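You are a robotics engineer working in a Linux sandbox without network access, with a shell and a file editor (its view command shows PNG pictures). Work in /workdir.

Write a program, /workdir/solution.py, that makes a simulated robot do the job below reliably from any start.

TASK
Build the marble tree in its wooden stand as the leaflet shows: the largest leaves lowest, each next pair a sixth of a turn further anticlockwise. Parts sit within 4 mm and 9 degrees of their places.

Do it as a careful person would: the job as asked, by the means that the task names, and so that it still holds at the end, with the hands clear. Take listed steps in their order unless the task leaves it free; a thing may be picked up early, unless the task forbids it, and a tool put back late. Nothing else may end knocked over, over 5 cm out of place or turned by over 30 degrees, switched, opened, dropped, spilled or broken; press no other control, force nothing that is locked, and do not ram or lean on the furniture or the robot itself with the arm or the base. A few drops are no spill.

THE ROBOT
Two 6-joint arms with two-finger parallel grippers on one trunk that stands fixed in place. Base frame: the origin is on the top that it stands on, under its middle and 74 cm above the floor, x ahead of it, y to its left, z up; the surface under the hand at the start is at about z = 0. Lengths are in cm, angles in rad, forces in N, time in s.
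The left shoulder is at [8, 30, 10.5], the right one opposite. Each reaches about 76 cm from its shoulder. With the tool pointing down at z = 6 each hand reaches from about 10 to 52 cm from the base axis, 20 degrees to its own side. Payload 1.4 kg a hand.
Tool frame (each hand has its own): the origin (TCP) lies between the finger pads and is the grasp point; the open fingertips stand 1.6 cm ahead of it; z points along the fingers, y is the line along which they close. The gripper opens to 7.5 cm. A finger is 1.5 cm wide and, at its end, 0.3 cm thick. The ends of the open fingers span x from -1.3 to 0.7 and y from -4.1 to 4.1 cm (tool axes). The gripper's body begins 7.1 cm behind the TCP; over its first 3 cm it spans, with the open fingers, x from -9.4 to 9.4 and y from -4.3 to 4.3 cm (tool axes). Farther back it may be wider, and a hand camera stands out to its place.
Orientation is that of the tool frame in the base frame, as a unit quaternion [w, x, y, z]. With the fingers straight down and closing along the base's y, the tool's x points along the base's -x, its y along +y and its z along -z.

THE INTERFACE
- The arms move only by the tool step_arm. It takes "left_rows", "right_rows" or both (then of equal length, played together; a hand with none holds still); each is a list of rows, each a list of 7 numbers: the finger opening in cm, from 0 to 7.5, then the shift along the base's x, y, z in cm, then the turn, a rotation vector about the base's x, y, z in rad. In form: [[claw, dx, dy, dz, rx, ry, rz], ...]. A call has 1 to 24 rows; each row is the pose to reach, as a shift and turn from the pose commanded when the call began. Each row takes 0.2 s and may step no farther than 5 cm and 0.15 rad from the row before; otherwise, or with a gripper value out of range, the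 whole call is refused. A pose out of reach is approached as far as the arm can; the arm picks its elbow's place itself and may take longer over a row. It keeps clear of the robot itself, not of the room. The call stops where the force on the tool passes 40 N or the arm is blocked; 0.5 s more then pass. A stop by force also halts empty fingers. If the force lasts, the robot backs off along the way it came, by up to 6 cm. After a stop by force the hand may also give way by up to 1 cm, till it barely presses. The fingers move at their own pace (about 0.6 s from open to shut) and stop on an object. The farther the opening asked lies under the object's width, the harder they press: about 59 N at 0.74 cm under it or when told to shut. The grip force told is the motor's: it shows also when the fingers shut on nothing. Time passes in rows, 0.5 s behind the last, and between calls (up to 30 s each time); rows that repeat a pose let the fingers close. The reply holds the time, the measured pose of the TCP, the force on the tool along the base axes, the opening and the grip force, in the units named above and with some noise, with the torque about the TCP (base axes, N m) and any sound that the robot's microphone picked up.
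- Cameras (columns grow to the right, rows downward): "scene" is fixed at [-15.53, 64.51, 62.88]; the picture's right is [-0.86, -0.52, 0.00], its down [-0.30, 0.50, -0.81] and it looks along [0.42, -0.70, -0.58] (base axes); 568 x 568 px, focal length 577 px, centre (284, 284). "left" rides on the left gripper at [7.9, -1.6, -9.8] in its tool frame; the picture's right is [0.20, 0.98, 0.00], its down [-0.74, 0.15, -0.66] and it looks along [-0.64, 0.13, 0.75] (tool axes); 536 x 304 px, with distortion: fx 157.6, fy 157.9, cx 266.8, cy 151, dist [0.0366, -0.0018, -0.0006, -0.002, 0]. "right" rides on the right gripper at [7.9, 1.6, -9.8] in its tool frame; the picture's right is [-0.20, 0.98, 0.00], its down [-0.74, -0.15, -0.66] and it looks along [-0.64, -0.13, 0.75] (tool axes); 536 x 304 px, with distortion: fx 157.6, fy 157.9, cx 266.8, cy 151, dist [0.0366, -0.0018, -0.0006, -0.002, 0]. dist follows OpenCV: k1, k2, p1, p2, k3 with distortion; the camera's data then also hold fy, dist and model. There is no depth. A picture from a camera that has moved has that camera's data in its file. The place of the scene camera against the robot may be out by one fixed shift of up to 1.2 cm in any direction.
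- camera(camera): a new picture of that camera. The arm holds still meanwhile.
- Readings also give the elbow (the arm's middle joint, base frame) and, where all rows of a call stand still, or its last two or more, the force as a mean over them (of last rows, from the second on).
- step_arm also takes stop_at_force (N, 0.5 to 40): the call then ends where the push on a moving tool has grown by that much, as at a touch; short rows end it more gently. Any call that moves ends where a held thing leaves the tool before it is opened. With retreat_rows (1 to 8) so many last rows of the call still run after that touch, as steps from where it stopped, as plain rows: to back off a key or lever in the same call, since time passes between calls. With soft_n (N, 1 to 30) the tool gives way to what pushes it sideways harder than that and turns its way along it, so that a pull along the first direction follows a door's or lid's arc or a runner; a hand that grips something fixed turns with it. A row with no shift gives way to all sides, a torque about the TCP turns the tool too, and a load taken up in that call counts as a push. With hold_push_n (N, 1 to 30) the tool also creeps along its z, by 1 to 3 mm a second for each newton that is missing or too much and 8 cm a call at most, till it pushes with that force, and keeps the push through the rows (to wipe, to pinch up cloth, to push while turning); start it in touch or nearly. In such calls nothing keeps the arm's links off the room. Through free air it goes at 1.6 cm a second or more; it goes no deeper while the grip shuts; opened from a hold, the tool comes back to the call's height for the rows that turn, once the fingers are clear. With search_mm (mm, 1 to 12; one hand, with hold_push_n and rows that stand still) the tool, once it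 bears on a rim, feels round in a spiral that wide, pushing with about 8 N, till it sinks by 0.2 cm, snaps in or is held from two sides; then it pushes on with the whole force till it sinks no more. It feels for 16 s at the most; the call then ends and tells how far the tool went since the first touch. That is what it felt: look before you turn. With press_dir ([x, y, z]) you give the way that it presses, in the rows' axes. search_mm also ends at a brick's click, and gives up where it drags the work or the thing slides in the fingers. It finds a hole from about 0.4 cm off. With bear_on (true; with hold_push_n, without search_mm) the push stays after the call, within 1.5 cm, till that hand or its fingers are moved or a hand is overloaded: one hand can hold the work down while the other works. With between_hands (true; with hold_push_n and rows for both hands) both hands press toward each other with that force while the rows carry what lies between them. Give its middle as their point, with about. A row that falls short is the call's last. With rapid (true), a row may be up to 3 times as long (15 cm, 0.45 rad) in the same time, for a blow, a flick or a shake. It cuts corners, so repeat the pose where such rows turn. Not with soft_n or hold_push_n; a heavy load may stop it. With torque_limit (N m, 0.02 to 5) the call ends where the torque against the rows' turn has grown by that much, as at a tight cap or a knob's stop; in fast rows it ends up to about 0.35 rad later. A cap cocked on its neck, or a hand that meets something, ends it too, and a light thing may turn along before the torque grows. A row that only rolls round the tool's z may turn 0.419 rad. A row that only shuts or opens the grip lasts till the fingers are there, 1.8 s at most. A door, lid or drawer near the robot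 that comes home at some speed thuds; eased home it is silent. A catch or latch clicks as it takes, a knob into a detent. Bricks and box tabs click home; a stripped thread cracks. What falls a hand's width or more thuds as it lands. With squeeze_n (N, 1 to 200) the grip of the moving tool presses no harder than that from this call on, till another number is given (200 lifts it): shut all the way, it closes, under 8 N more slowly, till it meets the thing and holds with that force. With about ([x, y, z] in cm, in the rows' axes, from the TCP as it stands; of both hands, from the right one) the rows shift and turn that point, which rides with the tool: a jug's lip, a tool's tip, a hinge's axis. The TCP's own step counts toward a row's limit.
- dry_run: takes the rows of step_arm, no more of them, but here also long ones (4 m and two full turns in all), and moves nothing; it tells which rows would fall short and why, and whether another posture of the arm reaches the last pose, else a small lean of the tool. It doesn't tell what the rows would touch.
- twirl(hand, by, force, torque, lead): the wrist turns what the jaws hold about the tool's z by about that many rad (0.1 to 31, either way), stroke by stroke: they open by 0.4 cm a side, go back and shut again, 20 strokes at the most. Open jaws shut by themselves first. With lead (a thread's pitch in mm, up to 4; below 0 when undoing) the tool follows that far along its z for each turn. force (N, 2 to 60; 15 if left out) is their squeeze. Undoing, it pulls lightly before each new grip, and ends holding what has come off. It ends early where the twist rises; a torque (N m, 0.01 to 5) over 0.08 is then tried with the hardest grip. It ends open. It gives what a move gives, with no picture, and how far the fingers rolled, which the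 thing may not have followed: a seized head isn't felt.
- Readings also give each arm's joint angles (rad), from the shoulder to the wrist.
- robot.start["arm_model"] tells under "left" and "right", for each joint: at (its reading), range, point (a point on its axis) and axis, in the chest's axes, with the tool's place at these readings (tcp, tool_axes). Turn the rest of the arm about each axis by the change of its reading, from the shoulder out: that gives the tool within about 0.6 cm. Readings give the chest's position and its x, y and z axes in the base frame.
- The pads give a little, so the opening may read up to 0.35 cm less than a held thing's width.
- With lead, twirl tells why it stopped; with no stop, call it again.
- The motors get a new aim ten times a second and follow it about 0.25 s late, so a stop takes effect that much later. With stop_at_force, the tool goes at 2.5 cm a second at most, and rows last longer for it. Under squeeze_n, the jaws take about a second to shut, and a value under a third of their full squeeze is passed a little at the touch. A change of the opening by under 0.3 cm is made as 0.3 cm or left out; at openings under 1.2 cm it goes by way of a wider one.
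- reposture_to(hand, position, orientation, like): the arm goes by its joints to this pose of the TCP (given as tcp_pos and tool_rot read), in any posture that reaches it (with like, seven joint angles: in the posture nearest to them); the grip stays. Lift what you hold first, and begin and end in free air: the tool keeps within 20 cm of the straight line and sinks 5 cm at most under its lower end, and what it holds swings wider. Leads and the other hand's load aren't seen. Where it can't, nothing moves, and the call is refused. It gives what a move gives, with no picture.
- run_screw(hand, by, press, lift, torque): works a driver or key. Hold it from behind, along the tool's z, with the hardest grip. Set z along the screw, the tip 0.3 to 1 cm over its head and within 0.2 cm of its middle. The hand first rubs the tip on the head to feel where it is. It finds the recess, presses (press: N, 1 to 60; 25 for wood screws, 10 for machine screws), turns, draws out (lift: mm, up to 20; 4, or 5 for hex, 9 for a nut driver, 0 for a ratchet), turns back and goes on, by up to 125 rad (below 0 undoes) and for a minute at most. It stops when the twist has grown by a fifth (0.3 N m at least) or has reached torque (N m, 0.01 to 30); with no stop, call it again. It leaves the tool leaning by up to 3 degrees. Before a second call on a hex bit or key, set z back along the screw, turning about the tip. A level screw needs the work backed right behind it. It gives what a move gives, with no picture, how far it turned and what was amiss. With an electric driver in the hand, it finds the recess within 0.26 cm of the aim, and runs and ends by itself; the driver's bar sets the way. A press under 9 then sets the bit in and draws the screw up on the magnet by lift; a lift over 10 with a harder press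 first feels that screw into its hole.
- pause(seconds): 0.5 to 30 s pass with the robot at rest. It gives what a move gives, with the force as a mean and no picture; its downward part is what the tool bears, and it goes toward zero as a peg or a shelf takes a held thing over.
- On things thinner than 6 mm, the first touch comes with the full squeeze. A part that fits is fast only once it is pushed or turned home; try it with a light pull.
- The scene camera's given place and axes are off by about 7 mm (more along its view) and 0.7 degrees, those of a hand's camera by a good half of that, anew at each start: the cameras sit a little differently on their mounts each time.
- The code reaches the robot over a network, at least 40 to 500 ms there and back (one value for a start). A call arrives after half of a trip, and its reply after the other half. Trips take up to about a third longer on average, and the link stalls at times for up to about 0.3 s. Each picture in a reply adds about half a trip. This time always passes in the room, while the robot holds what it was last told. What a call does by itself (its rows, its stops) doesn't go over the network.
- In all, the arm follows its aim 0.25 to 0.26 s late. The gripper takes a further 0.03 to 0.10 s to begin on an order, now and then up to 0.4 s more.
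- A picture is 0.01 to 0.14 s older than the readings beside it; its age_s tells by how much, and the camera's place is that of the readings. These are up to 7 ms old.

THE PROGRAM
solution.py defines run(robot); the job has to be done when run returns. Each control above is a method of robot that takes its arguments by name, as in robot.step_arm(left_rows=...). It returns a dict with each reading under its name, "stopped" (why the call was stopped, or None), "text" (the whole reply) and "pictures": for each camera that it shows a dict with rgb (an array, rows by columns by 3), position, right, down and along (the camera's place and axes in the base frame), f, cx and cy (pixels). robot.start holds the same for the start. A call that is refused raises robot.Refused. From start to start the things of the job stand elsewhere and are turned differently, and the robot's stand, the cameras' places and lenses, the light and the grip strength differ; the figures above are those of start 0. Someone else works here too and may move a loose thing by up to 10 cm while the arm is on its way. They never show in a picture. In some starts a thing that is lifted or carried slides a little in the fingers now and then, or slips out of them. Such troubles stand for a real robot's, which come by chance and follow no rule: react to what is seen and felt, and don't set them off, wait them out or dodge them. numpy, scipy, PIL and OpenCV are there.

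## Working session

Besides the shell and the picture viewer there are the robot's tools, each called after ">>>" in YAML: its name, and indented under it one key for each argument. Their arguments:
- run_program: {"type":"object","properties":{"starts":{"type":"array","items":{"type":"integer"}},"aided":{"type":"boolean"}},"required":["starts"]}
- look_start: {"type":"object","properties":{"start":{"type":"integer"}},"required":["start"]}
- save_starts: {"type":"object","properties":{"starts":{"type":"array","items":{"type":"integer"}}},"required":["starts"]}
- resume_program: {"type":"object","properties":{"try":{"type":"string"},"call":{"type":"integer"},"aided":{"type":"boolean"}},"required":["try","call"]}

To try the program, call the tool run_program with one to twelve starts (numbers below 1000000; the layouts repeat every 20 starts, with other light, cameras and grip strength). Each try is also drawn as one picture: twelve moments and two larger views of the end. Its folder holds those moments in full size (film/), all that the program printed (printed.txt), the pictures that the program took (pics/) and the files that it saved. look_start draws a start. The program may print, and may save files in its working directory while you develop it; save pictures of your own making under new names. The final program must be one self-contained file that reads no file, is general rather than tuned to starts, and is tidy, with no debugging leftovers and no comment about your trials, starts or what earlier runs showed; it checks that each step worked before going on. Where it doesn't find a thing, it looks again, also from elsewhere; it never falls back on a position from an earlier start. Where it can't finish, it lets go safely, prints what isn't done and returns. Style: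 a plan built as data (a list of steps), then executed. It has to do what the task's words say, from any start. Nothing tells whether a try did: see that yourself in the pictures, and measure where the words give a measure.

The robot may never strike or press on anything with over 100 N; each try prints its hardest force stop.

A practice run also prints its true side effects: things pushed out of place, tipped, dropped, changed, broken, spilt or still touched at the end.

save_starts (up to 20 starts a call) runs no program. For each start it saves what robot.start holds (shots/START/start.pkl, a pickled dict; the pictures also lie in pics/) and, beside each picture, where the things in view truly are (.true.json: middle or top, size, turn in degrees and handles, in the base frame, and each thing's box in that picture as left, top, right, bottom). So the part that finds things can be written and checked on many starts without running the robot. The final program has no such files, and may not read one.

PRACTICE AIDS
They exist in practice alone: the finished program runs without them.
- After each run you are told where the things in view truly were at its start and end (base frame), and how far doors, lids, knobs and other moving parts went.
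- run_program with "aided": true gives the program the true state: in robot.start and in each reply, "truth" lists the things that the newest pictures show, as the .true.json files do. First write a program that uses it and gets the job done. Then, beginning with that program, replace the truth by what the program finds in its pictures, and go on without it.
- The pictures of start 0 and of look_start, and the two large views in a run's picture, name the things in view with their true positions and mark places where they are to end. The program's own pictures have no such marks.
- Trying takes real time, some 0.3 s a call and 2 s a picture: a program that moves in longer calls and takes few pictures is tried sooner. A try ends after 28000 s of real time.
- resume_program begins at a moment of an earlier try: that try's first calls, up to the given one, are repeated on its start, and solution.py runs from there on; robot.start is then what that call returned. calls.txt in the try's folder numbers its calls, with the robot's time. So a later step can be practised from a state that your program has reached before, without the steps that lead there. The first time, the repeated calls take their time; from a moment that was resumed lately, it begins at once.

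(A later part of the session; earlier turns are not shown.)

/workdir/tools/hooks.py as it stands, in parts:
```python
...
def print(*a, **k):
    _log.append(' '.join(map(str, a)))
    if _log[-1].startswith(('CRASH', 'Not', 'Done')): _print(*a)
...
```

>>> run_program:
  starts: [318,319,320,321,322,323,324,325,326,327,328,329]

```text
start 318: the program ran to its end; ended at 738 s after 485 calls; force stops 0; side effects: none; picture: runs/037_start318/film.png
truly, at the start (base frame, cm): tree stand middle [29.2, 3.1, 1.4], turned -93.0 degrees; trunk piece middle [26.0, -19.2, 2.3], turned -91.0 degrees; purple leaf pair middle [31.0, 23.9, 1.0], turned -93.0 degrees; trunk piece middle [25.3, -25.4, 2.3], turned -110.0 degrees; blue leaf pair middle [23.3, 36.7, 1.0], turned -86.0 degrees; trunk piece middle [24.6, -31.5, 2.3], turned -74.0 degrees; green leaf pair middle [38.7, 37.3, 1.0], turned -95.0 degrees; trunk piece middle [32.1, -19.9, 2.3], turned -87.0 degrees; yellow leaf pair middle [38.7, 22.1, 1.0], turned -84.0 degrees; trunk piece middle [31.4, -26.1, 2.3], turned -102.0 degrees; orange leaf pair middle [23.3, 21.5, 1.0], turned -97.0 degrees; trunk piece middle [30.8, -32.2, 2.3], turned -79.0 degrees; red leaf pair middle [31.0, 39.1, 1.0], turned -82.0 degrees; pink bud middle [37.6, -26.7, 2.5], turned -86.0 degrees; leaf tray middle [31.0, 30.0, 0.5], turned -90.0 degrees; trunk tray middle [31.4, -26.1, 0.5], turned -96.0 degrees
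truly, at the end (base frame, cm): tree stand middle [29.2, 3.1, 1.4], turned -93.0 degrees; trunk piece middle [29.2, 3.1, 8.6], turned -93.0 degrees; purple leaf pair middle [29.2, 3.1, 3.6], turned -93.0 degrees; blue leaf pair middle [29.2, 3.1, 6.2], turned 147.0 degrees; green leaf pair middle [29.2, 3.1, 8.7], turned -153.0 degrees; trunk piece middle [29.3, 3.1, 16.4], turned -33.0 degrees; yellow leaf pair middle [29.2, 3.1, 11.3], turned -93.0 degrees; orange leaf pair middle [29.2, 3.1, 13.9], turned -33.0 degrees; red leaf pair middle [29.3, 3.1, 16.5], turned -153.0 degrees; pink bud middle [29.3, 3.1, 19.2], turned -32.0 degrees; leaf tray middle [31.0, 30.0, 0.5], turned -90.0 degrees; trunk tray middle [31.4, -26.1, 0.5], turned -96.0 degrees; yellow t-shirt middle [37.4, -50.8, 3.6], its own corners (two of the hem, then the upper outer ends) [[37.0, -42.9, 0.5], [37.8, -50.1, 0.5], [27.6, -55.7, 0.5], [45.1, -45.3, 0.5]], the middle of its top edge [35.1, -59.2, 0.9], 20% lying open; shirt basket middle [36.5, -50.5, 4.5], turned 180.0 degrees; marble tree leaflet middle [58.4, -13.5, 13.3], turned -93.0 degrees
Trying another viewpoint: the robot would stop the arm on its way.
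Done: the marble tree is built.

start 319: the program ran to its end; ended at 990 s after 513 calls; force stops 0; side effects: none; picture: runs/037_start319/film.png
truly, at the start (base frame, cm): tree stand middle [29.5, -20.5, 1.4], turned -89.0 degrees; trunk piece middle [22.7, -37.7, 2.3], turned -77.0 degrees; purple leaf pair middle [29.2, 4.2, 1.0], turned -93.0 degrees; trunk piece middle [23.5, -43.8, 2.3], turned -96.0 degrees; blue leaf pair middle [21.4, 17.0, 1.0], turned -86.0 degrees; trunk piece middle [24.4, -50.0, 2.3], turned -60.0 degrees; green leaf pair middle [36.8, 17.7, 1.0], turned -95.0 degrees; trunk piece middle [28.9, -36.8, 2.3], turned -73.0 degrees; yellow leaf pair middle [36.9, 2.5, 1.0], turned -84.0 degrees; trunk piece middle [29.7, -43.0, 2.3], turned -88.0 degrees; orange leaf pair middle [21.5, 1.8, 1.0], turned -97.0 degrees; trunk piece middle [30.5, -49.1, 2.3], turned -65.0 degrees; red leaf pair middle [29.1, 19.4, 1.0], turned -82.0 degrees; pink bud middle [35.8, -42.2, 2.5], turned -72.0 degrees; trunk tray middle [29.7, -43.0, 0.5], turned -82.0 degrees; leaf tray middle [29.1, 10.3, 0.5], turned -90.0 degrees
truly, at the end (base frame, cm): tree stand middle [29.5, -20.5, 1.4], turned -89.0 degrees; purple leaf pair middle [29.5, -20.5, 3.6], turned -89.0 degrees; blue leaf pair middle [29.5, -20.5, 6.2], turned 151.0 degrees; trunk piece middle [29.5, -20.5, 13.8], turned 30.0 degrees; green leaf pair middle [29.5, -20.5, 8.7], turned -150.0 degrees; trunk piece middle [29.5, -20.5, 8.6], turned -29.0 degrees; yellow leaf pair middle [29.5, -20.5, 11.3], turned -90.0 degrees; trunk piece middle [29.5, -20.5, 11.2], turned -30.0 degrees; orange leaf pair middle [29.5, -20.5, 13.9], turned 150.0 degrees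; trunk piece middle [29.5, -20.5, 16.4], turned -30.0 degrees; red leaf pair middle [29.5, -20.5, 16.5], turned -150.0 degrees; pink bud middle [29.5, -20.5, 19.2], turned -30.0 degrees; trunk tray middle [29.7, -43.0, 0.5], turned -82.0 degrees; leaf tray middle [29.1, 10.3, 0.5], turned -90.0 degrees; marble tree leaflet middle [58.5, -30.1, 13.3], turned -91.0 degrees; shirt basket middle [36.5, -70.5, 4.5], turned 180.0 degrees
Done: the marble tree is built.

start 320: the program ran to its end; ended at 717 s after 455 calls; force stops 0; side effects: none; picture: runs/037_start320/film.png
truly, at the start (base frame, cm): tree stand middle [28.9, -9.1, 1.4], turned -83.0 degrees; trunk piece middle [23.6, -27.4, 2.3], turned -86.0 degrees; purple leaf pair middle [30.8, 14.2, 1.0], turned -88.0 degrees; trunk piece middle [23.5, -33.6, 2.3], turned -105.0 degrees; blue leaf pair middle [22.2, 26.4, 1.0], turned -81.0 degrees; trunk piece middle [23.4, -39.8, 2.3], turned -69.0 degrees; green leaf pair middle [37.5, 28.2, 1.0], turned -90.0 degrees; trunk piece middle [29.8, -27.5, 2.3], turned -82.0 degrees; yellow leaf pair middle [38.7, 13.0, 1.0], turned -79.0 degrees; trunk piece middle [29.7, -33.7, 2.3], turned -97.0 degrees; orange leaf pair middle [23.3, 11.2, 1.0], turned -92.0 degrees; trunk piece middle [29.6, -39.9, 2.3], turned -74.0 degrees; red leaf pair middle [29.6, 29.4, 1.0], turned -77.0 degrees; pink bud middle [35.9, -33.8, 2.5], turned -81.0 degrees; marble tree leaflet middle [52.1, -26.2, 13.3], turned -90.0 degrees; trunk tray middle [29.7, -33.7, 0.5], turned -91.0 degrees
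truly, at the end (base frame, cm): tree stand middle [28.9, -9.1, 1.4], turned -83.0 degrees; purple leaf pair middle [28.9, -9.1, 3.6], turned -83.0 degrees; blue leaf pair middle [28.9, -9.1, 6.2], turned 157.0 degrees; trunk piece middle [28.9, -9.1, 13.8], turned 97.0 degrees; green leaf pair middle [28.9, -9.1, 8.7], turned -143.0 degrees; trunk piece middle [28.9, -9.1, 11.2], turned -23.0 degrees; yellow leaf pair middle [28.9, -9.1, 11.3], turned -83.0 degrees; orange leaf pair middle [28.9, -9.1, 13.9], turned 157.0 degrees; trunk piece middle [28.9, -9.1, 16.4], turned 37.0 degrees; red leaf pair middle [28.9, -9.1, 16.5], turned -143.0 degrees; pink bud middle [28.9, -9.1, 19.2], turned -24.0 degrees; trunk tray middle [29.7, -33.7, 0.5], turned -91.0 degrees; leaf tray middle [30.4, 20.3, 0.5], turned -86.0 degrees; marble tree leaflet middle [52.1, -26.2, 13.3], turned -90.0 degrees; shirt basket middle [36.5, -60.5, 4.5], turned 180.0 degrees; yellow t-shirt middle [37.4, -60.8, 3.6], its own corners (two of the hem, then the upper outer ends) [[37.0, -52.9, 0.5], [37.8, -60.1, 0.5], [27.6, -65.7, 0.5], [45.1, -55.3, 0.5]], the middle of its top edge [35.1, -69.2, 0.9], 20% lying open
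Trouble: the stand is not where it was seen.
Done: the marble tree is built.

start 321: the program ran to its end; ended at 1000 s after 566 calls; force stops 0; side effects: none; picture: runs/037_start321/film.png
truly, at the start (base frame, cm): tree stand middle [27.6, -9.1, 1.4], turned -94.0 degrees; trunk piece middle [26.3, -27.4, 2.3], turned -84.0 degrees; purple leaf pair middle [29.7, 13.9, 1.0], turned -95.0 degrees; trunk piece middle [26.4, -33.6, 2.3], turned -103.0 degrees; blue leaf pair middle [22.4, 26.9, 1.0], turned -88.0 degrees; trunk piece middle [26.5, -39.8, 2.3], turned -67.0 degrees; green leaf pair middle [37.8, 27.0, 1.0], turned -97.0 degrees; trunk piece middle [32.5, -27.3, 2.3], turned -80.0 degrees; yellow leaf pair middle [37.3, 11.8, 1.0], turned -86.0 degrees; trunk piece middle [32.6, -33.5, 2.3], turned -95.0 degrees; orange leaf pair middle [21.9, 11.7, 1.0], turned -99.0 degrees; trunk piece middle [32.7, -39.7, 2.3], turned -72.0 degrees; red leaf pair middle [30.2, 29.0, 1.0], turned -84.0 degrees; pink bud middle [38.8, -33.4, 2.5], turned -79.0 degrees; trunk tray middle [32.6, -33.5, 0.5], turned -89.0 degrees; leaf tray middle [29.9, 19.9, 0.5], turned -92.0 degrees
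truly, at the end (base frame, cm): tree stand middle [27.6, -9.1, 1.4], turned -94.0 degrees; purple leaf pair middle [27.6, -9.1, 3.6], turned -94.0 degrees; blue leaf pair middle [27.6, -9.2, 6.2], turned 146.0 degrees; trunk piece middle [27.6, -9.2, 8.6], turned 26.0 degrees; green leaf pair middle [27.6, -9.2, 8.7], turned -154.0 degrees; trunk piece middle [27.6, -9.2, 11.2], turned -34.0 degrees; yellow leaf pair middle [27.6, -9.2, 11.3], turned -94.0 degrees; trunk piece middle [27.6, -9.2, 13.8], turned -34.0 degrees; orange leaf pair middle [27.6, -9.2, 13.9], turned 147.0 degrees; trunk piece middle [27.6, -9.2, 16.4], turned 26.0 degrees; red leaf pair middle [27.6, -9.2, 16.5], turned -153.0 degrees; pink bud middle [27.6, -9.2, 19.2], turned -33.0 degrees; trunk tray middle [32.6, -33.5, 0.5], turned -89.0 degrees; leaf tray middle [29.9, 19.9, 0.5], turned -92.0 degrees; yellow t-shirt middle [37.4, -60.8, 3.6], its own corners (two of the hem, then the upper outer ends) [[37.0, -52.9, 0.5], [37.8, -60.1, 0.5], [27.6, -65.7, 0.5], [45.1, -55.3, 0.5]], the middle of its top edge [35.1, -69.2, 0.9], 20% lying open; shirt basket middle [36.5, -60.5, 4.5], turned 180.0 degrees
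Trying another viewpoint: the robot would stop the arm on its way.
Trouble: the part has slipped out of the fingers.
Done: the marble tree is built.

start 322: the program ran to its end; ended at 756 s after 463 calls; force stops 0; side effects: none; picture: runs/037_start322/film.png
truly, at the start (base frame, cm): tree stand middle [28.0, -7.6, 1.4], turned -95.0 degrees; trunk piece middle [25.9, -25.0, 2.3], turned -95.0 degrees; purple leaf pair middle [30.1, 14.8, 1.0], turned -97.0 degrees; trunk piece middle [24.9, -31.1, 2.3], turned -114.0 degrees; blue leaf pair middle [23.2, 28.1, 1.0], turned -90.0 degrees; trunk piece middle [23.8, -37.2, 2.3], turned -78.0 degrees; green leaf pair middle [38.6, 27.7, 1.0], turned -99.0 degrees; trunk piece middle [32.1, -26.0, 2.3], turned -91.0 degrees; yellow leaf pair middle [37.7, 12.5, 1.0], turned -88.0 degrees; trunk piece middle [31.0, -32.1, 2.3], turned -106.0 degrees; orange leaf pair middle [22.3, 12.9, 1.0], turned -101.0 degrees; trunk piece middle [29.9, -38.2, 2.3], turned -83.0 degrees; red leaf pair middle [31.0, 30.0, 1.0], turned -86.0 degrees; pink bud middle [37.1, -33.2, 2.5], turned -90.0 degrees; trunk tray middle [31.0, -32.1, 0.5], turned -100.0 degrees; leaf tray middle [30.5, 20.9, 0.5], turned -94.0 degrees
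truly, at the end (base frame, cm): tree stand middle [28.0, -7.6, 1.4], turned -95.0 degrees; blue leaf pair middle [28.0, -7.7, 6.2], turned 144.0 degrees; green leaf pair middle [28.0, -7.7, 8.7], turned -156.0 degrees; trunk piece middle [28.0, -7.7, 16.4], turned -36.0 degrees; yellow leaf pair middle [28.0, -7.7, 11.3], turned -96.0 degrees; orange leaf pair middle [28.0, -7.7, 13.9], turned 144.0 degrees; trunk piece middle [28.0, -7.7, 13.8], turned 24.0 degrees; red leaf pair middle [28.0, -7.7, 16.5], turned -156.0 degrees; pink bud middle [28.0, -7.7, 19.2], turned -37.0 degrees; trunk tray middle [31.0, -32.1, 0.5], turned -100.0 degrees; leaf tray middle [30.5, 20.9, 0.5], turned -94.0 degrees; shirt basket middle [36.5, -60.5, 4.5], turned 180.0 degrees; yellow t-shirt middle [37.4, -60.8, 3.6], its own corners (two of the hem, then the upper outer ends) [[37.0, -52.9, 0.5], [37.8, -60.1, 0.5], [27.6, -65.7, 0.5], [45.1, -55.3, 0.5]], the middle of its top edge [35.1, -69.2, 0.9], 20% lying open; marble tree leaflet middle [58.7, -20.7, 13.3], turned -93.0 degrees
Done: the marble tree is built.

start 323: the program ran to its end; ended at 848 s after 548 calls; force stops 0; side effects: none; picture: runs/037_start323/film.png
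truly, at the start (base frame, cm): tree stand middle [29.4, -8.3, 1.4], turned -86.0 degrees; trunk piece middle [25.3, -30.3, 2.3], turned -85.0 degrees; purple leaf pair middle [31.0, 13.9, 1.0], turned -93.0 degrees; trunk piece middle [25.2, -36.5, 2.3], turned -104.0 degrees; blue leaf pair middle [23.3, 26.7, 1.0], turned -86.0 degrees; trunk piece middle [25.2, -42.7, 2.3], turned -68.0 degrees; green leaf pair middle [38.7, 27.3, 1.0], turned -95.0 degrees; trunk piece middle [31.5, -30.4, 2.3], turned -81.0 degrees; yellow leaf pair middle [38.7, 12.1, 1.0], turned -84.0 degrees; trunk piece middle [31.4, -36.6, 2.3], turned -96.0 degrees; orange leaf pair middle [23.3, 11.5, 1.0], turned -97.0 degrees; trunk piece middle [31.4, -42.8, 2.3], turned -73.0 degrees; red leaf pair middle [31.0, 29.1, 1.0], turned -82.0 degrees; pink bud middle [37.6, -36.6, 2.5], turned -80.0 degrees; trunk tray middle [31.4, -36.6, 0.5], turned -90.0 degrees; marble tree leaflet middle [56.4, -23.0, 13.3], turned -99.0 degrees
truly, at the end (base frame, cm): tree stand middle [29.4, -8.3, 1.4], turned -86.0 degrees; purple leaf pair middle [29.4, -8.3, 3.6], turned -86.0 degrees; blue leaf pair middle [29.4, -8.4, 6.2], turned 154.0 degrees; green leaf pair middle [29.4, -8.4, 8.7], turned -146.0 degrees; trunk piece middle [29.4, -8.4, 11.2], turned -26.0 degrees; yellow leaf pair middle [29.4, -8.3, 11.3], turned -86.0 degrees; trunk piece middle [29.4, -8.4, 13.8], turned -26.0 degrees; orange leaf pair middle [29.4, -8.4, 13.9], turned 154.0 degrees; trunk piece middle [29.4, -8.4, 16.4], turned 34.0 degrees; red leaf pair middle [29.4, -8.4, 16.5], turned -145.0 degrees; pink bud middle [29.4, -8.3, 19.2], turned -26.0 degrees; trunk tray middle [31.4, -36.6, 0.5], turned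 -90.0 degrees; leaf tray middle [31.0, 20.0, 0.5], turned -90.0 degrees; shirt basket middle [36.5, -60.5, 4.5], turned 180.0 degrees; yellow t-shirt middle [37.4, -60.8, 3.6], its own corners (two of the hem, then the upper outer ends) [[37.0, -52.9, 0.5], [37.8, -60.1, 0.5], [27.6, -65.7, 0.5], [45.1, -55.3, 0.5]], the middle of its top edge [35.1, -69.2, 0.9], 20% lying open; marble tree leaflet middle [56.4, -23.0, 13.3], turned -99.0 degrees
Done: the marble tree is built.

start 324: the program ran to its end; ended at 907 s after 507 calls; force stops 0; side effects: none; picture: runs/037_start324/film.png
truly, at the start (base frame, cm): tree stand middle [28.8, -7.7, 1.4], turned -179.0 degrees; trunk piece middle [21.5, -30.3, 2.3], turned -74.0 degrees; purple leaf pair middle [30.4, 13.4, 1.0], turned -90.0 degrees; trunk piece middle [22.7, -36.4, 2.3], turned -93.0 degrees; blue leaf pair middle [22.1, 25.8, 1.0], turned -83.0 degrees; trunk piece middle [23.8, -42.5, 2.3], turned -57.0 degrees; green leaf pair middle [37.5, 27.1, 1.0], turned -92.0 degrees; trunk piece middle [27.6, -29.2, 2.3], turned -70.0 degrees; yellow leaf pair middle [38.1, 11.9, 1.0], turned -81.0 degrees; trunk piece middle [28.8, -35.3, 2.3], turned -85.0 degrees; orange leaf pair middle [22.8, 10.6, 1.0], turned -94.0 degrees; trunk piece middle [29.9, -41.4, 2.3], turned -62.0 degrees; red leaf pair middle [29.7, 28.6, 1.0], turned -79.0 degrees; pink bud middle [34.9, -34.1, 2.5], turned -69.0 degrees; marble tree leaflet middle [55.0, -24.8, 13.3], turned -87.0 degrees; trunk tray middle [28.8, -35.3, 0.5], turned -79.0 degrees
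truly, at the end (base frame, cm): tree stand middle [28.8, -7.7, 1.4], turned -179.0 degrees; trunk piece middle [28.9, -7.7, 6.0], turned 1.0 degrees; purple leaf pair middle [28.9, -7.7, 3.6], turned -179.0 degrees; trunk piece middle [28.8, -7.7, 3.4], turned 1.0 degrees; blue leaf pair middle [28.9, -7.7, 6.2], turned -119.0 degrees; trunk piece middle [28.9, -7.7, 11.2], turned 1.0 degrees; green leaf pair middle [28.9, -7.7, 8.7], turned 121.0 degrees; yellow leaf pair middle [28.9, -7.7, 11.3], turned -178.0 degrees; trunk piece middle [28.9, -7.8, 13.8], turned -58.0 degrees; orange leaf pair middle [28.9, -7.8, 13.9], turned -117.0 degrees; trunk piece middle [28.9, -7.7, 16.4], turned 2.0 degrees; red leaf pair middle [28.9, -7.8, 16.5], turned 122.0 degrees; pink bud middle [28.9, -7.7, 19.2], turned 1.0 degrees; trunk tray middle [28.8, -35.3, 0.5], turned -79.0 degrees; leaf tray middle [30.1, 19.5, 0.5], turned -87.0 degrees; shirt basket middle [36.5, -60.5, 4.5], turned 180.0 degrees
Done: the marble tree is built.

start 325: the program ran to its end; ended at 973 s after 574 calls; force stops 0; side effects: none; picture: runs/037_start325/film.png
truly, at the start (base frame, cm): tree stand middle [24.6, -13.8, 1.4], turned -83.0 degrees; trunk piece middle [16.6, -34.3, 2.3], turned -71.0 degrees; purple leaf pair middle [25.3, 8.9, 1.0], turned -89.0 degrees; trunk piece middle [18.1, -40.3, 2.3], turned -90.0 degrees; blue leaf pair middle [16.7, 21.1, 1.0], turned -82.0 degrees; trunk piece middle [19.6, -46.3, 2.3], turned -54.0 degrees; green leaf pair middle [32.1, 22.8, 1.0], turned -91.0 degrees; trunk piece middle [22.6, -32.7, 2.3], turned -67.0 degrees; yellow leaf pair middle [33.1, 7.6, 1.0], turned -80.0 degrees; trunk piece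 middle [24.1, -38.7, 2.3], turned -82.0 degrees; orange leaf pair middle [17.8, 6.0, 1.0], turned -93.0 degrees; trunk piece middle [25.7, -44.7, 2.3], turned -59.0 degrees; red leaf pair middle [24.3, 24.1, 1.0], turned -78.0 degrees; pink bud middle [30.1, -37.2, 2.5], turned -66.0 degrees; trunk tray middle [24.1, -38.7, 0.5], turned -76.0 degrees; shirt basket middle [31.5, -65.5, 4.5], turned 180.0 degrees
truly, at the end (base frame, cm): tree stand middle [24.6, -13.8, 1.4], turned -83.0 degrees; trunk piece middle [24.6, -13.8, 16.4], turned 38.0 degrees; purple leaf pair middle [24.6, -13.8, 3.6], turned -83.0 degrees; blue leaf pair middle [24.6, -13.8, 6.2], turned 157.0 degrees; trunk piece middle [24.6, -13.8, 8.6], turned 97.0 degrees; green leaf pair middle [24.6, -13.8, 8.7], turned -142.0 degrees; trunk piece middle [24.6, -13.8, 13.8], turned -83.0 degrees; yellow leaf pair middle [24.6, -13.8, 11.3], turned -83.0 degrees; orange leaf pair middle [24.6, -13.8, 13.9], turned 157.0 degrees; red leaf pair middle [24.6, -13.8, 16.5], turned -141.0 degrees; pink bud middle [24.6, -13.8, 19.2], turned -20.0 degrees; trunk tray middle [23.9, -39.2, 0.5], turned -75.0 degrees; leaf tray middle [24.9, 15.0, 0.5], turned -86.0 degrees; marble tree leaflet middle [52.8, -27.4, 13.3], turned -78.0 degrees; yellow t-shirt middle [32.4, -65.8, 3.6], its own corners (two of the hem, then the upper outer ends) [[32.0, -57.9, 0.5], [32.8, -65.1, 0.5], [22.6, -70.7, 0.5], [40.1, -60.3, 0.5]], the middle of its top edge [30.1, -74.2, 0.9], 20% lying open; shirt basket middle [31.5, -65.5, 4.5], turned 180.0 degrees
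Trying another viewpoint: there is no free way.
Trying another viewpoint: there is no free way.
Trying another viewpoint: the robot would stop the arm on its way.
Trouble: the arm fell short.
Done: the marble tree is built.

start 326: the program ran to its end; ended at 850 s after 485 calls; force stops 0; side effects: none; picture: runs/037_start326/film.png
truly, at the start (base frame, cm): tree stand middle [32.3, -9.0, 1.4], turned -94.0 degrees; trunk piece middle [21.7, -30.1, 2.3], turned -84.0 degrees; purple leaf pair middle [29.8, 13.3, 1.0], turned -95.0 degrees; trunk piece middle [21.8, -36.3, 2.3], turned -103.0 degrees; blue leaf pair middle [22.6, 26.4, 1.0], turned -88.0 degrees; trunk piece middle [21.9, -42.5, 2.3], turned -67.0 degrees; green leaf pair middle [38.0, 26.4, 1.0], turned -97.0 degrees; trunk piece middle [27.9, -30.0, 2.3], turned -80.0 degrees; yellow leaf pair middle [37.4, 11.2, 1.0], turned -86.0 degrees; trunk piece middle [28.0, -36.2, 2.3], turned -95.0 degrees; orange leaf pair middle [22.0, 11.2, 1.0], turned -99.0 degrees; trunk piece middle [28.1, -42.4, 2.3], turned -72.0 degrees; red leaf pair middle [30.4, 28.5, 1.0], turned -84.0 degrees; pink bud middle [34.2, -36.1, 2.5], turned -79.0 degrees; trunk tray middle [28.0, -36.2, 0.5], turned -89.0 degrees; leaf tray middle [30.0, 19.4, 0.5], turned -92.0 degrees
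truly, at the end (base frame, cm): tree stand middle [32.3, -9.0, 1.4], turned -94.0 degrees; trunk piece middle [32.4, -9.0, 6.0], turned 26.0 degrees; purple leaf pair middle [32.4, -9.0, 3.6], turned -94.0 degrees; blue leaf pair middle [32.4, -9.0, 6.2], turned 146.0 degrees; trunk piece middle [32.4, -9.0, 13.8], turned 86.0 degrees; green leaf pair middle [32.4, -9.0, 8.7], turned -154.0 degrees; trunk piece middle [32.4, -9.0, 8.6], turned -34.0 degrees; yellow leaf pair middle [32.4, -9.0, 11.3], turned -94.0 degrees; trunk piece middle [32.4, -9.0, 11.2], turned -34.0 degrees; orange leaf pair middle [32.4, -9.0, 13.9], turned 146.0 degrees; trunk piece middle [32.4, -9.0, 16.4], turned 26.0 degrees; red leaf pair middle [32.4, -9.0, 16.5], turned -154.0 degrees; pink bud middle [32.4, -9.0, 19.2], turned -34.0 degrees; trunk tray middle [28.0, -36.2, 0.5], turned -89.0 degrees; leaf tray middle [30.0, 19.4, 0.5], turned -92.0 degrees; yellow t-shirt middle [37.4, -60.8, 3.6], its own corners (two of the hem, then the upper outer ends) [[37.0, -52.9, 0.5], [37.8, -60.1, 0.5], [27.6, -65.7, 0.5], [45.1, -55.3, 0.5]], the middle of its top edge [35.1, -69.2, 0.9], 20% lying open
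Trying another viewpoint: the robot would stop the arm on its way.
Done: the marble tree is built.

start 327: the program ran to its end; ended at 905 s after 535 calls; force stops 0; side effects: none; picture: runs/037_start327/film.png
truly, at the start (base frame, cm): tree stand middle [32.2, -6.8, 1.4], turned -94.0 degrees; trunk piece middle [21.8, -29.6, 2.3], turned -77.0 degrees; purple leaf pair middle [31.0, 13.9, 1.0], turned -93.0 degrees; trunk piece middle [22.6, -35.8, 2.3], turned -96.0 degrees; blue leaf pair middle [23.3, 26.7, 1.0], turned -86.0 degrees; trunk piece middle [23.4, -41.9, 2.3], turned -60.0 degrees; green leaf pair middle [38.7, 27.3, 1.0], turned -95.0 degrees; trunk piece middle [27.9, -28.8, 2.3], turned -73.0 degrees; yellow leaf pair middle [38.7, 12.1, 1.0], turned -84.0 degrees; trunk piece middle [28.8, -35.0, 2.3], turned -88.0 degrees; orange leaf pair middle [23.3, 11.5, 1.0], turned -97.0 degrees; trunk piece middle [29.6, -41.1, 2.3], turned -65.0 degrees; red leaf pair middle [31.0, 29.1, 1.0], turned -82.0 degrees; pink bud middle [34.9, -34.1, 2.5], turned -72.0 degrees; trunk tray middle [28.8, -35.0, 0.5], turned -82.0 degrees; marble tree leaflet middle [56.5, -23.5, 13.3], turned -92.0 degrees
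truly, at the end (base frame, cm): tree stand middle [32.2, -6.8, 1.4], turned -94.0 degrees; trunk piece middle [32.2, -6.8, 6.0], turned 26.0 degrees; purple leaf pair middle [32.2, -6.8, 3.6], turned -92.0 degrees; blue leaf pair middle [32.2, -6.8, 6.2], turned 145.0 degrees; trunk piece middle [32.2, -6.8, 13.8], turned 87.0 degrees; green leaf pair middle [32.2, -6.8, 8.7], turned -153.0 degrees; trunk piece middle [32.2, -6.8, 8.6], turned -33.0 degrees; yellow leaf pair middle [32.2, -6.8, 11.3], turned -93.0 degrees; trunk piece middle [32.2, -6.8, 11.2], turned -33.0 degrees; orange leaf pair middle [32.2, -6.8, 13.9], turned -34.0 degrees; trunk piece middle [32.2, -6.8, 16.4], turned 26.0 degrees; red leaf pair middle [32.2, -6.8, 16.5], turned -154.0 degrees; pink bud middle [32.2, -6.8, 19.2], turned -34.0 degrees; trunk tray middle [28.8, -35.0, 0.5], turned -82.0 degrees; leaf tray middle [31.0, 20.0, 0.5], turned -90.0 degrees; shirt basket middle [36.5, -60.5, 4.5], turned 180.0 degrees
Done: the marble tree is built.

start 328: the program ran to its end; ended at 835 s after 517 calls; force stops 0; side effects: none; picture: runs/037_start328/film.png
truly, at the start (base frame, cm): tree stand middle [34.1, -10.7, 1.4], turned -91.0 degrees; trunk piece middle [25.6, -27.0, 2.3], turned -97.0 degrees; purple leaf pair middle [30.3, 14.8, 1.0], turned -100.0 degrees; trunk piece middle [24.3, -33.1, 2.3], turned -116.0 degrees; blue leaf pair middle [24.1, 28.4, 1.0], turned -93.0 degrees; trunk piece middle [23.0, -39.2, 2.3], turned -80.0 degrees; green leaf pair middle [39.5, 27.3, 1.0], turned -102.0 degrees; trunk piece middle [31.7, -28.3, 2.3], turned -93.0 degrees; yellow leaf pair middle [37.8, 12.2, 1.0], turned -91.0 degrees; trunk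 piece middle [30.4, -34.4, 2.3], turned -108.0 degrees; orange leaf pair middle [22.4, 13.3, 1.0], turned -104.0 degrees; trunk piece middle [29.1, -40.5, 2.3], turned -85.0 degrees; red leaf pair middle [32.1, 29.9, 1.0], turned -89.0 degrees; pink bud middle [36.4, -35.7, 2.5], turned -92.0 degrees; trunk tray middle [30.4, -34.4, 0.5], turned -102.0 degrees; leaf tray middle [31.0, 20.9, 0.5], turned -97.0 degrees
truly, at the end (base frame, cm): tree stand middle [34.1, -10.7, 1.4], turned -91.0 degrees; trunk piece middle [34.1, -10.7, 6.0], turned -91.0 degrees; purple leaf pair middle [34.1, -10.7, 3.6], turned -91.0 degrees; trunk piece middle [34.1, -10.7, 3.4], turned -91.0 degrees; blue leaf pair middle [34.2, -10.7, 6.2], turned 149.0 degrees; trunk piece middle [34.2, -10.7, 8.6], turned 29.0 degrees; green leaf pair middle [34.2, -10.7, 8.7], turned -151.0 degrees; trunk piece middle [34.2, -10.7, 13.8], turned -30.0 degrees; yellow leaf pair middle [34.2, -10.7, 11.3], turned -92.0 degrees; trunk piece middle [34.2, -10.7, 11.2], turned -31.0 degrees; orange leaf pair middle [34.2, -10.7, 13.9], turned 149.0 degrees; trunk piece middle [34.2, -10.7, 16.4], turned 29.0 degrees; red leaf pair middle [34.2, -10.7, 16.5], turned -151.0 degrees; pink bud middle [34.2, -10.7, 19.2], turned -31.0 degrees; trunk tray middle [30.4, -34.4, 0.5], turned -102.0 degrees; leaf tray middle [31.0, 20.9, 0.5], turned -97.0 degrees
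Done: the marble tree is built.

start 329: the program ran to its end; ended at 1080 s after 599 calls; force stops 0; side effects: none; picture: runs/037_start329/film.png
truly, at the start (base frame, cm): tree stand middle [30.0, -3.4, 1.4], turned -80.0 degrees; trunk piece middle [24.3, -22.0, 2.3], turned -96.0 degrees; purple leaf pair middle [31.0, 18.9, 1.0], turned -93.0 degrees; trunk piece middle [23.2, -28.1, 2.3], turned -115.0 degrees; blue leaf pair middle [23.3, 31.7, 1.0], turned -86.0 degrees; trunk piece middle [22.0, -34.2, 2.3], turned -79.0 degrees; green leaf pair middle [38.7, 32.3, 1.0], turned -95.0 degrees; trunk piece middle [30.4, -23.2, 2.3], turned -92.0 degrees; yellow leaf pair middle [38.7, 17.1, 1.0], turned -84.0 degrees; trunk piece middle [29.2, -29.3, 2.3], turned -107.0 degrees; orange leaf pair middle [23.3, 16.5, 1.0], turned -97.0 degrees; trunk piece middle [28.1, -35.4, 2.3], turned -84.0 degrees; red leaf pair middle [31.0, 34.1, 1.0], turned -82.0 degrees; pink bud middle [35.3, -30.5, 2.5], turned -91.0 degrees; leaf tray middle [31.0, 25.0, 0.5], turned -90.0 degrees; trunk tray middle [29.2, -29.3, 0.5], turned -101.0 degrees
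truly, at the end (base frame, cm): tree stand middle [30.0, -3.4, 1.4], turned -80.0 degrees; purple leaf pair middle [30.0, -3.4, 3.6], turned -80.0 degrees; blue leaf pair middle [30.0, -3.4, 6.2], turned 160.0 degrees; trunk piece middle [30.1, -3.4, 11.2], turned 40.0 degrees; green leaf pair middle [30.0, -3.4, 8.7], turned -140.0 degrees; trunk piece middle [30.1, -3.4, 16.4], turned -20.0 degrees; yellow leaf pair middle [30.1, -3.4, 11.3], turned -80.0 degrees; trunk piece middle [30.0, -3.4, 8.6], turned -20.0 degrees; orange leaf pair middle [30.1, -3.5, 13.9], turned -20.0 degrees; trunk piece middle [30.1, -3.4, 13.8], turned 40.0 degrees; red leaf pair middle [30.1, -3.4, 16.5], turned -140.0 degrees; pink bud middle [30.1, -3.4, 19.2], turned -20.0 degrees; trunk tray middle [29.2, -29.3, 0.5], turned -101.0 degrees; leaf tray middle [31.0, 25.0, 0.5], turned -90.0 degrees; yellow t-shirt middle [37.4, -55.8, 3.6], its own corners (two of the hem, then the upper outer ends) [[37.0, -47.9, 0.5], [37.8, -55.1, 0.5], [27.6, -60.7, 0.5], [45.1, -50.3, 0.5]], the middle of its top edge [35.1, -64.2, 0.9], 20% lying open; shirt basket middle [36.5, -55.5, 4.5], turned 180.0 degrees
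Done: the marble tree is built.
```

```bash
cd /workdir; cmp solution.py runs/037_start329/solution.py && echo "solution.py = tried version"; ls runs/037_start322/film | tr '\n' ' '; ls runs/037_start322/pics | grep png | tail -6 | tr '\n' ' '; cat runs/037_start321/printed.txt
```

```text
solution.py = tried version
00_0s.png 01_39s.png 02_65s.png 03_102s.png 04_134s.png 05_192s.png 06_244s.png 07_337s.png 08_416s.png 09_570s.png 10_667s.png 11_756s.png 495_left.png 496_right.png 503_left.png 504_right.png 511_left.png 512_right.png Trying another viewpoint: the robot would stop the arm on its way.
Trouble: the part has slipped out of the fingers.
Done: the marble tree is built.
```

View /workdir/runs/037_start322/film.png

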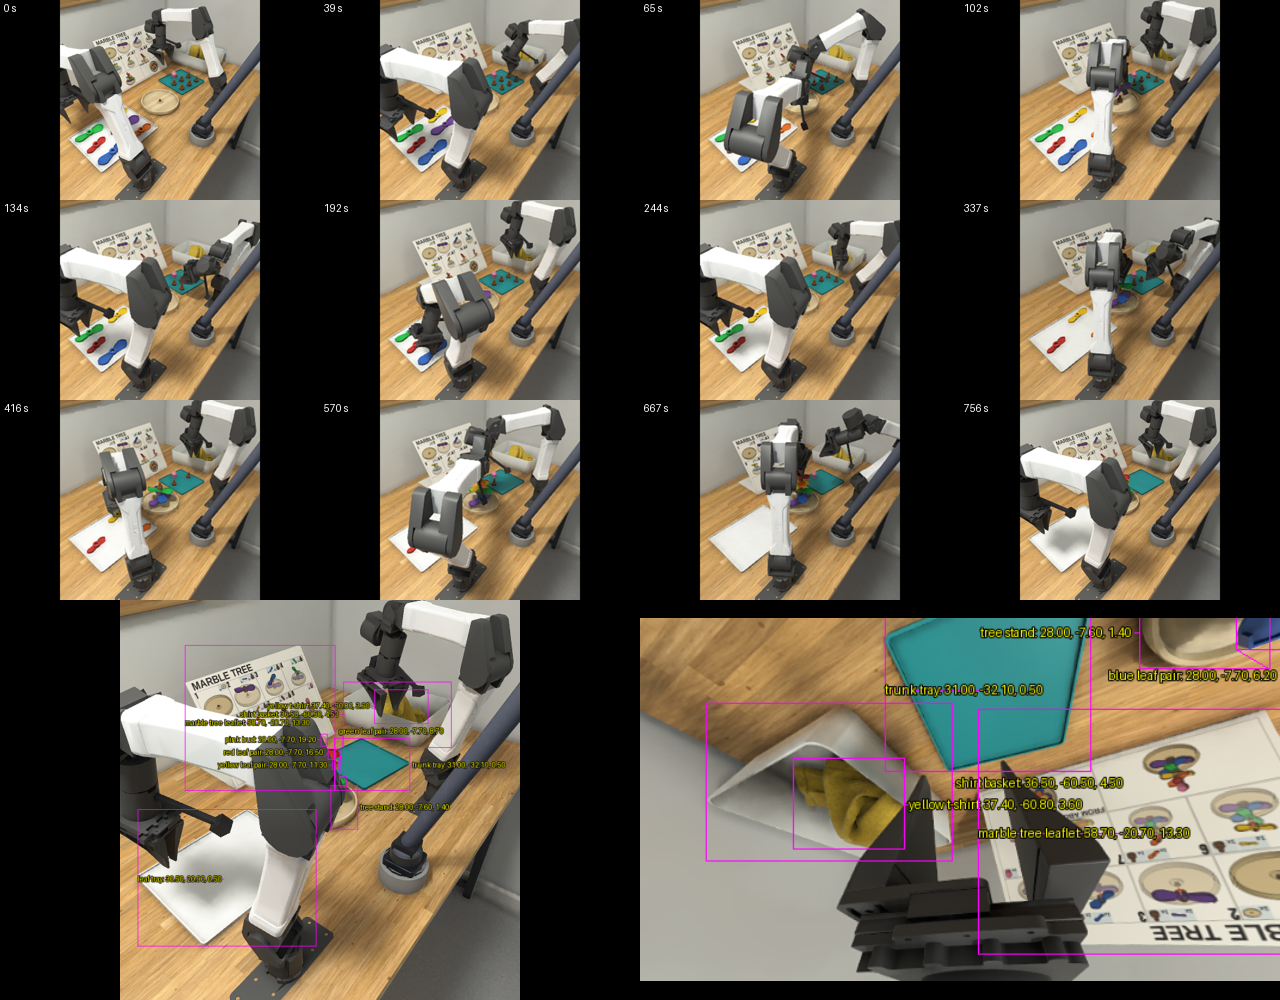

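View /workdir/runs/037_start321/film.png

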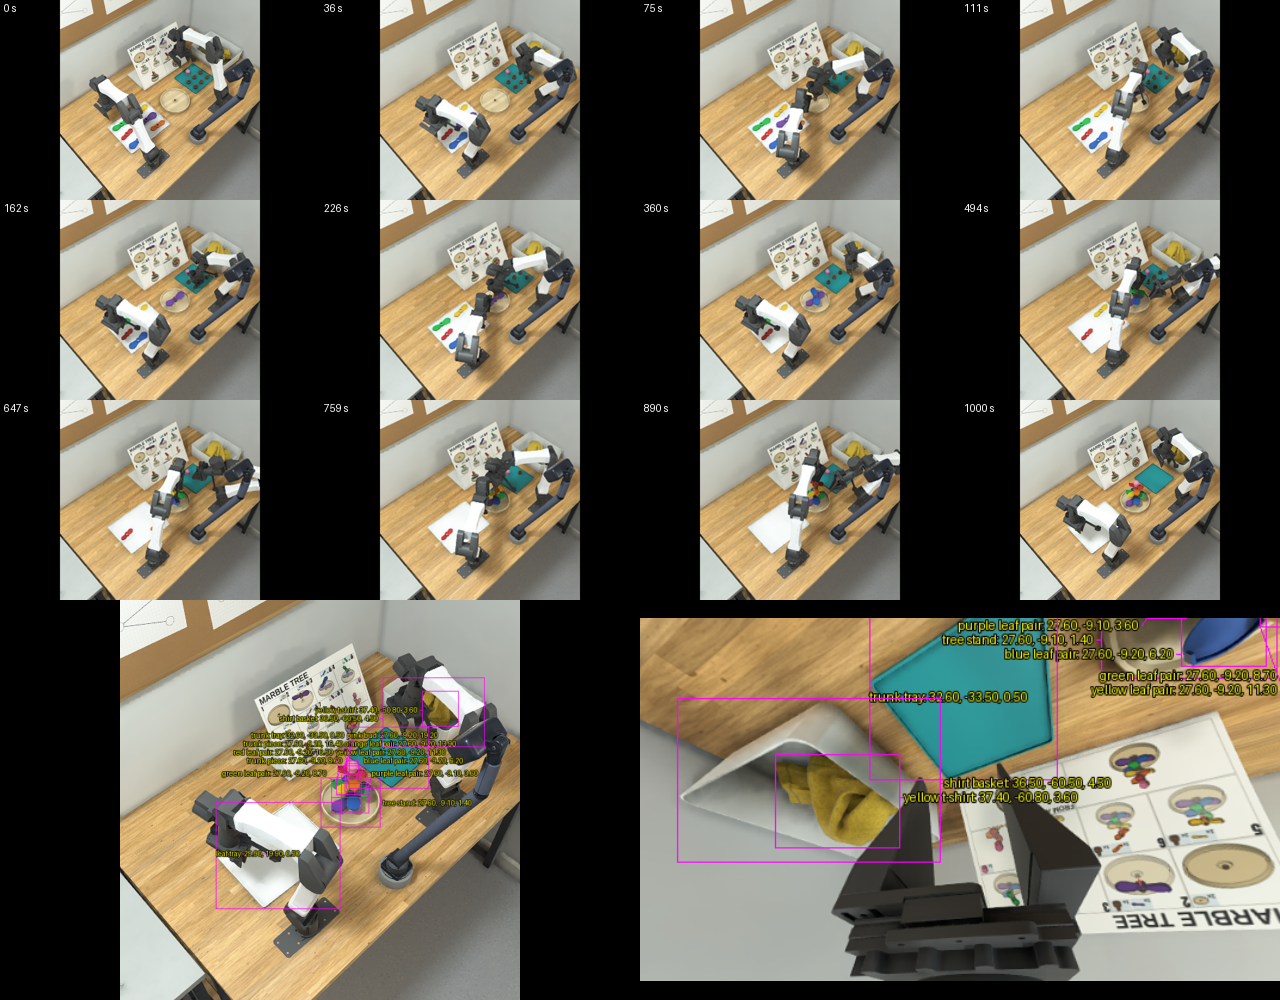

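View /workdir/runs/037_start325/film.png

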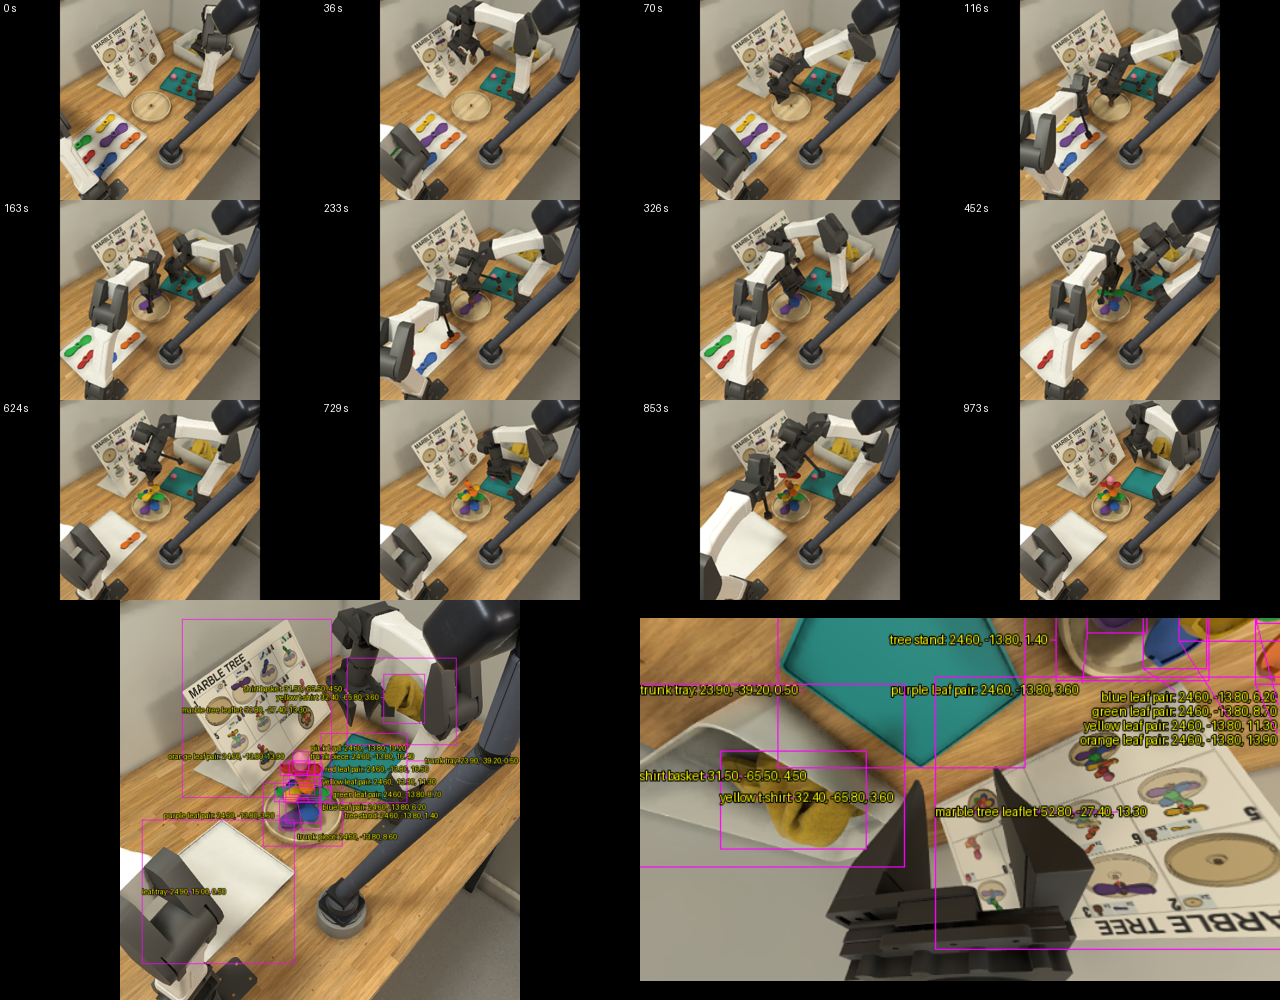

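```bash
cd /workdir && python3 - <<'E'
import cv2,numpy as np
d='runs/037_start322/'
a=[cv2.imread(d+f'pics/{n}.png') for n in ('511_left','512_right')]
f=cv2.imread(d+'film/08_416s.png'); h,w=f.shape[:2]
c=cv2.resize(f[int(.36*h):int(.62*h),int(.38*w):int(.64*w)],(608,608),interpolation=cv2.INTER_CUBIC)
cv2.imwrite('view/e322.png',np.hstack([np.vstack(a),c]))
E
python3 - <<'E'
# end states as reported: stand (x,y,yaw), then leaves from the lowest up and the bud (x,y,yaw); None = hidden
R={318:[(29.2,3.1,-93),(29.2,3.1,-93),(29.2,3.1,147),(29.2,3.1,-153),(29.2,3.1,-93),(29.2,3.1,-33),(29.3,3.1,-153),(29.3,3.1,-32)],
319:[(29.5,-20.5,-89),(29.5,-20.5,-89),(29.5,-20.5,151),(29.5,-20.5,-150),(29.5,-20.5,-90),(29.5,-20.5,150),(29.5,-20.5,-150),(29.5,-20.5,-30)],
320:[(28.9,-9.1,-83),(28.9,-9.1,-83),(28.9,-9.1,157),(28.9,-9.1,-143),(28.9,-9.1,-83),(28.9,-9.1,157),(28.9,-9.1,-143),(28.9,-9.1,-24)],
321:[(27.6,-9.1,-94),(27.6,-9.1,-94),(27.6,-9.2,146),(27.6,-9.2,-154),(27.6,-9.2,-94),(27.6,-9.2,147),(27.6,-9.2,-153),(27.6,-9.2,-33)],
322:[(28,-7.6,-95),None,(28,-7.7,144),(28,-7.7,-156),(28,-7.7,-96),(28,-7.7,144),(28,-7.7,-156),(28,-7.7,-37)],
323:[(29.4,-8.3,-86),(29.4,-8.3,-86),(29.4,-8.4,154),(29.4,-8.4,-146),(29.4,-8.3,-86),(29.4,-8.4,154),(29.4,-8.4,-145),(29.4,-8.3,-26)],
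324:[(28.8,-7.7,-179),(28.9,-7.7,-179),(28.9,-7.7,-119),(28.9,-7.7,121),(28.9,-7.7,-178),(28.9,-7.8,-117),(28.9,-7.8,122),(28.9,-7.7,1)],
325:[(24.6,-13.8,-83),(24.6,-13.8,-83),(24.6,-13.8,157),(24.6,-13.8,-142),(24.6,-13.8,-83),(24.6,-13.8,157),(24.6,-13.8,-141),(24.6,-13.8,-20)],
326:[(32.3,-9,-94),(32.4,-9,-94),(32.4,-9,146),(32.4,-9,-154),(32.4,-9,-94),(32.4,-9,146),(32.4,-9,-154),(32.4,-9,-34)],
327:[(32.2,-6.8,-94),(32.2,-6.8,-92),(32.2,-6.8,145),(32.2,-6.8,-153),(32.2,-6.8,-93),(32.2,-6.8,-34),(32.2,-6.8,-154),(32.2,-6.8,-34)],
328:[(34.1,-10.7,-91),(34.1,-10.7,-91),(34.2,-10.7,149),(34.2,-10.7,-151),(34.2,-10.7,-92),(34.2,-10.7,149),(34.2,-10.7,-151),(34.2,-10.7,-31)],
329:[(30,-3.4,-80),(30,-3.4,-80),(30,-3.4,160),(30,-3.4,-140),(30.1,-3.4,-80),(30.1,-3.5,-20),(30.1,-3.4,-140),(30.1,-3.4,-20)]}
import math
for s,(S,*P) in R.items():
    d=max(math.hypot(p[0]-S[0],p[1]-S[1]) for p in P if p)
    a=max(abs((p[2]-S[2]-60*k+m/2)%m-m/2) for k,p in enumerate(P) if p for m in [60 if k==6 else 180])
    print(s,f'{10*d:.1f} mm {a:.0f} deg',end='; ')
E
```

```text
318 1.0 mm 1 deg; 319 0.0 mm 1 deg; 320 0.0 mm 1 deg; 321 1.0 mm 1 deg; 322 1.0 mm 2 deg; 323 1.0 mm 1 deg; 324 1.4 mm 2 deg; 325 0.0 mm 3 deg; 326 1.0 mm 0 deg; 327 0.0 mm 2 deg; 328 1.0 mm 1 deg; 329 1.4 mm 0 deg; 
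```

View /workdir/view/e322.png

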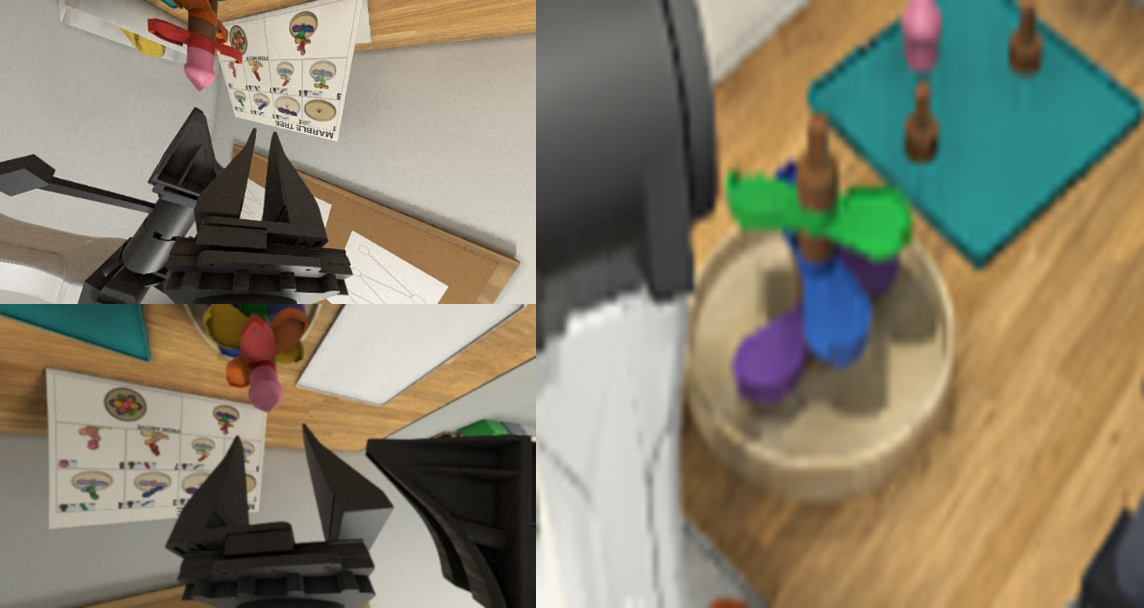

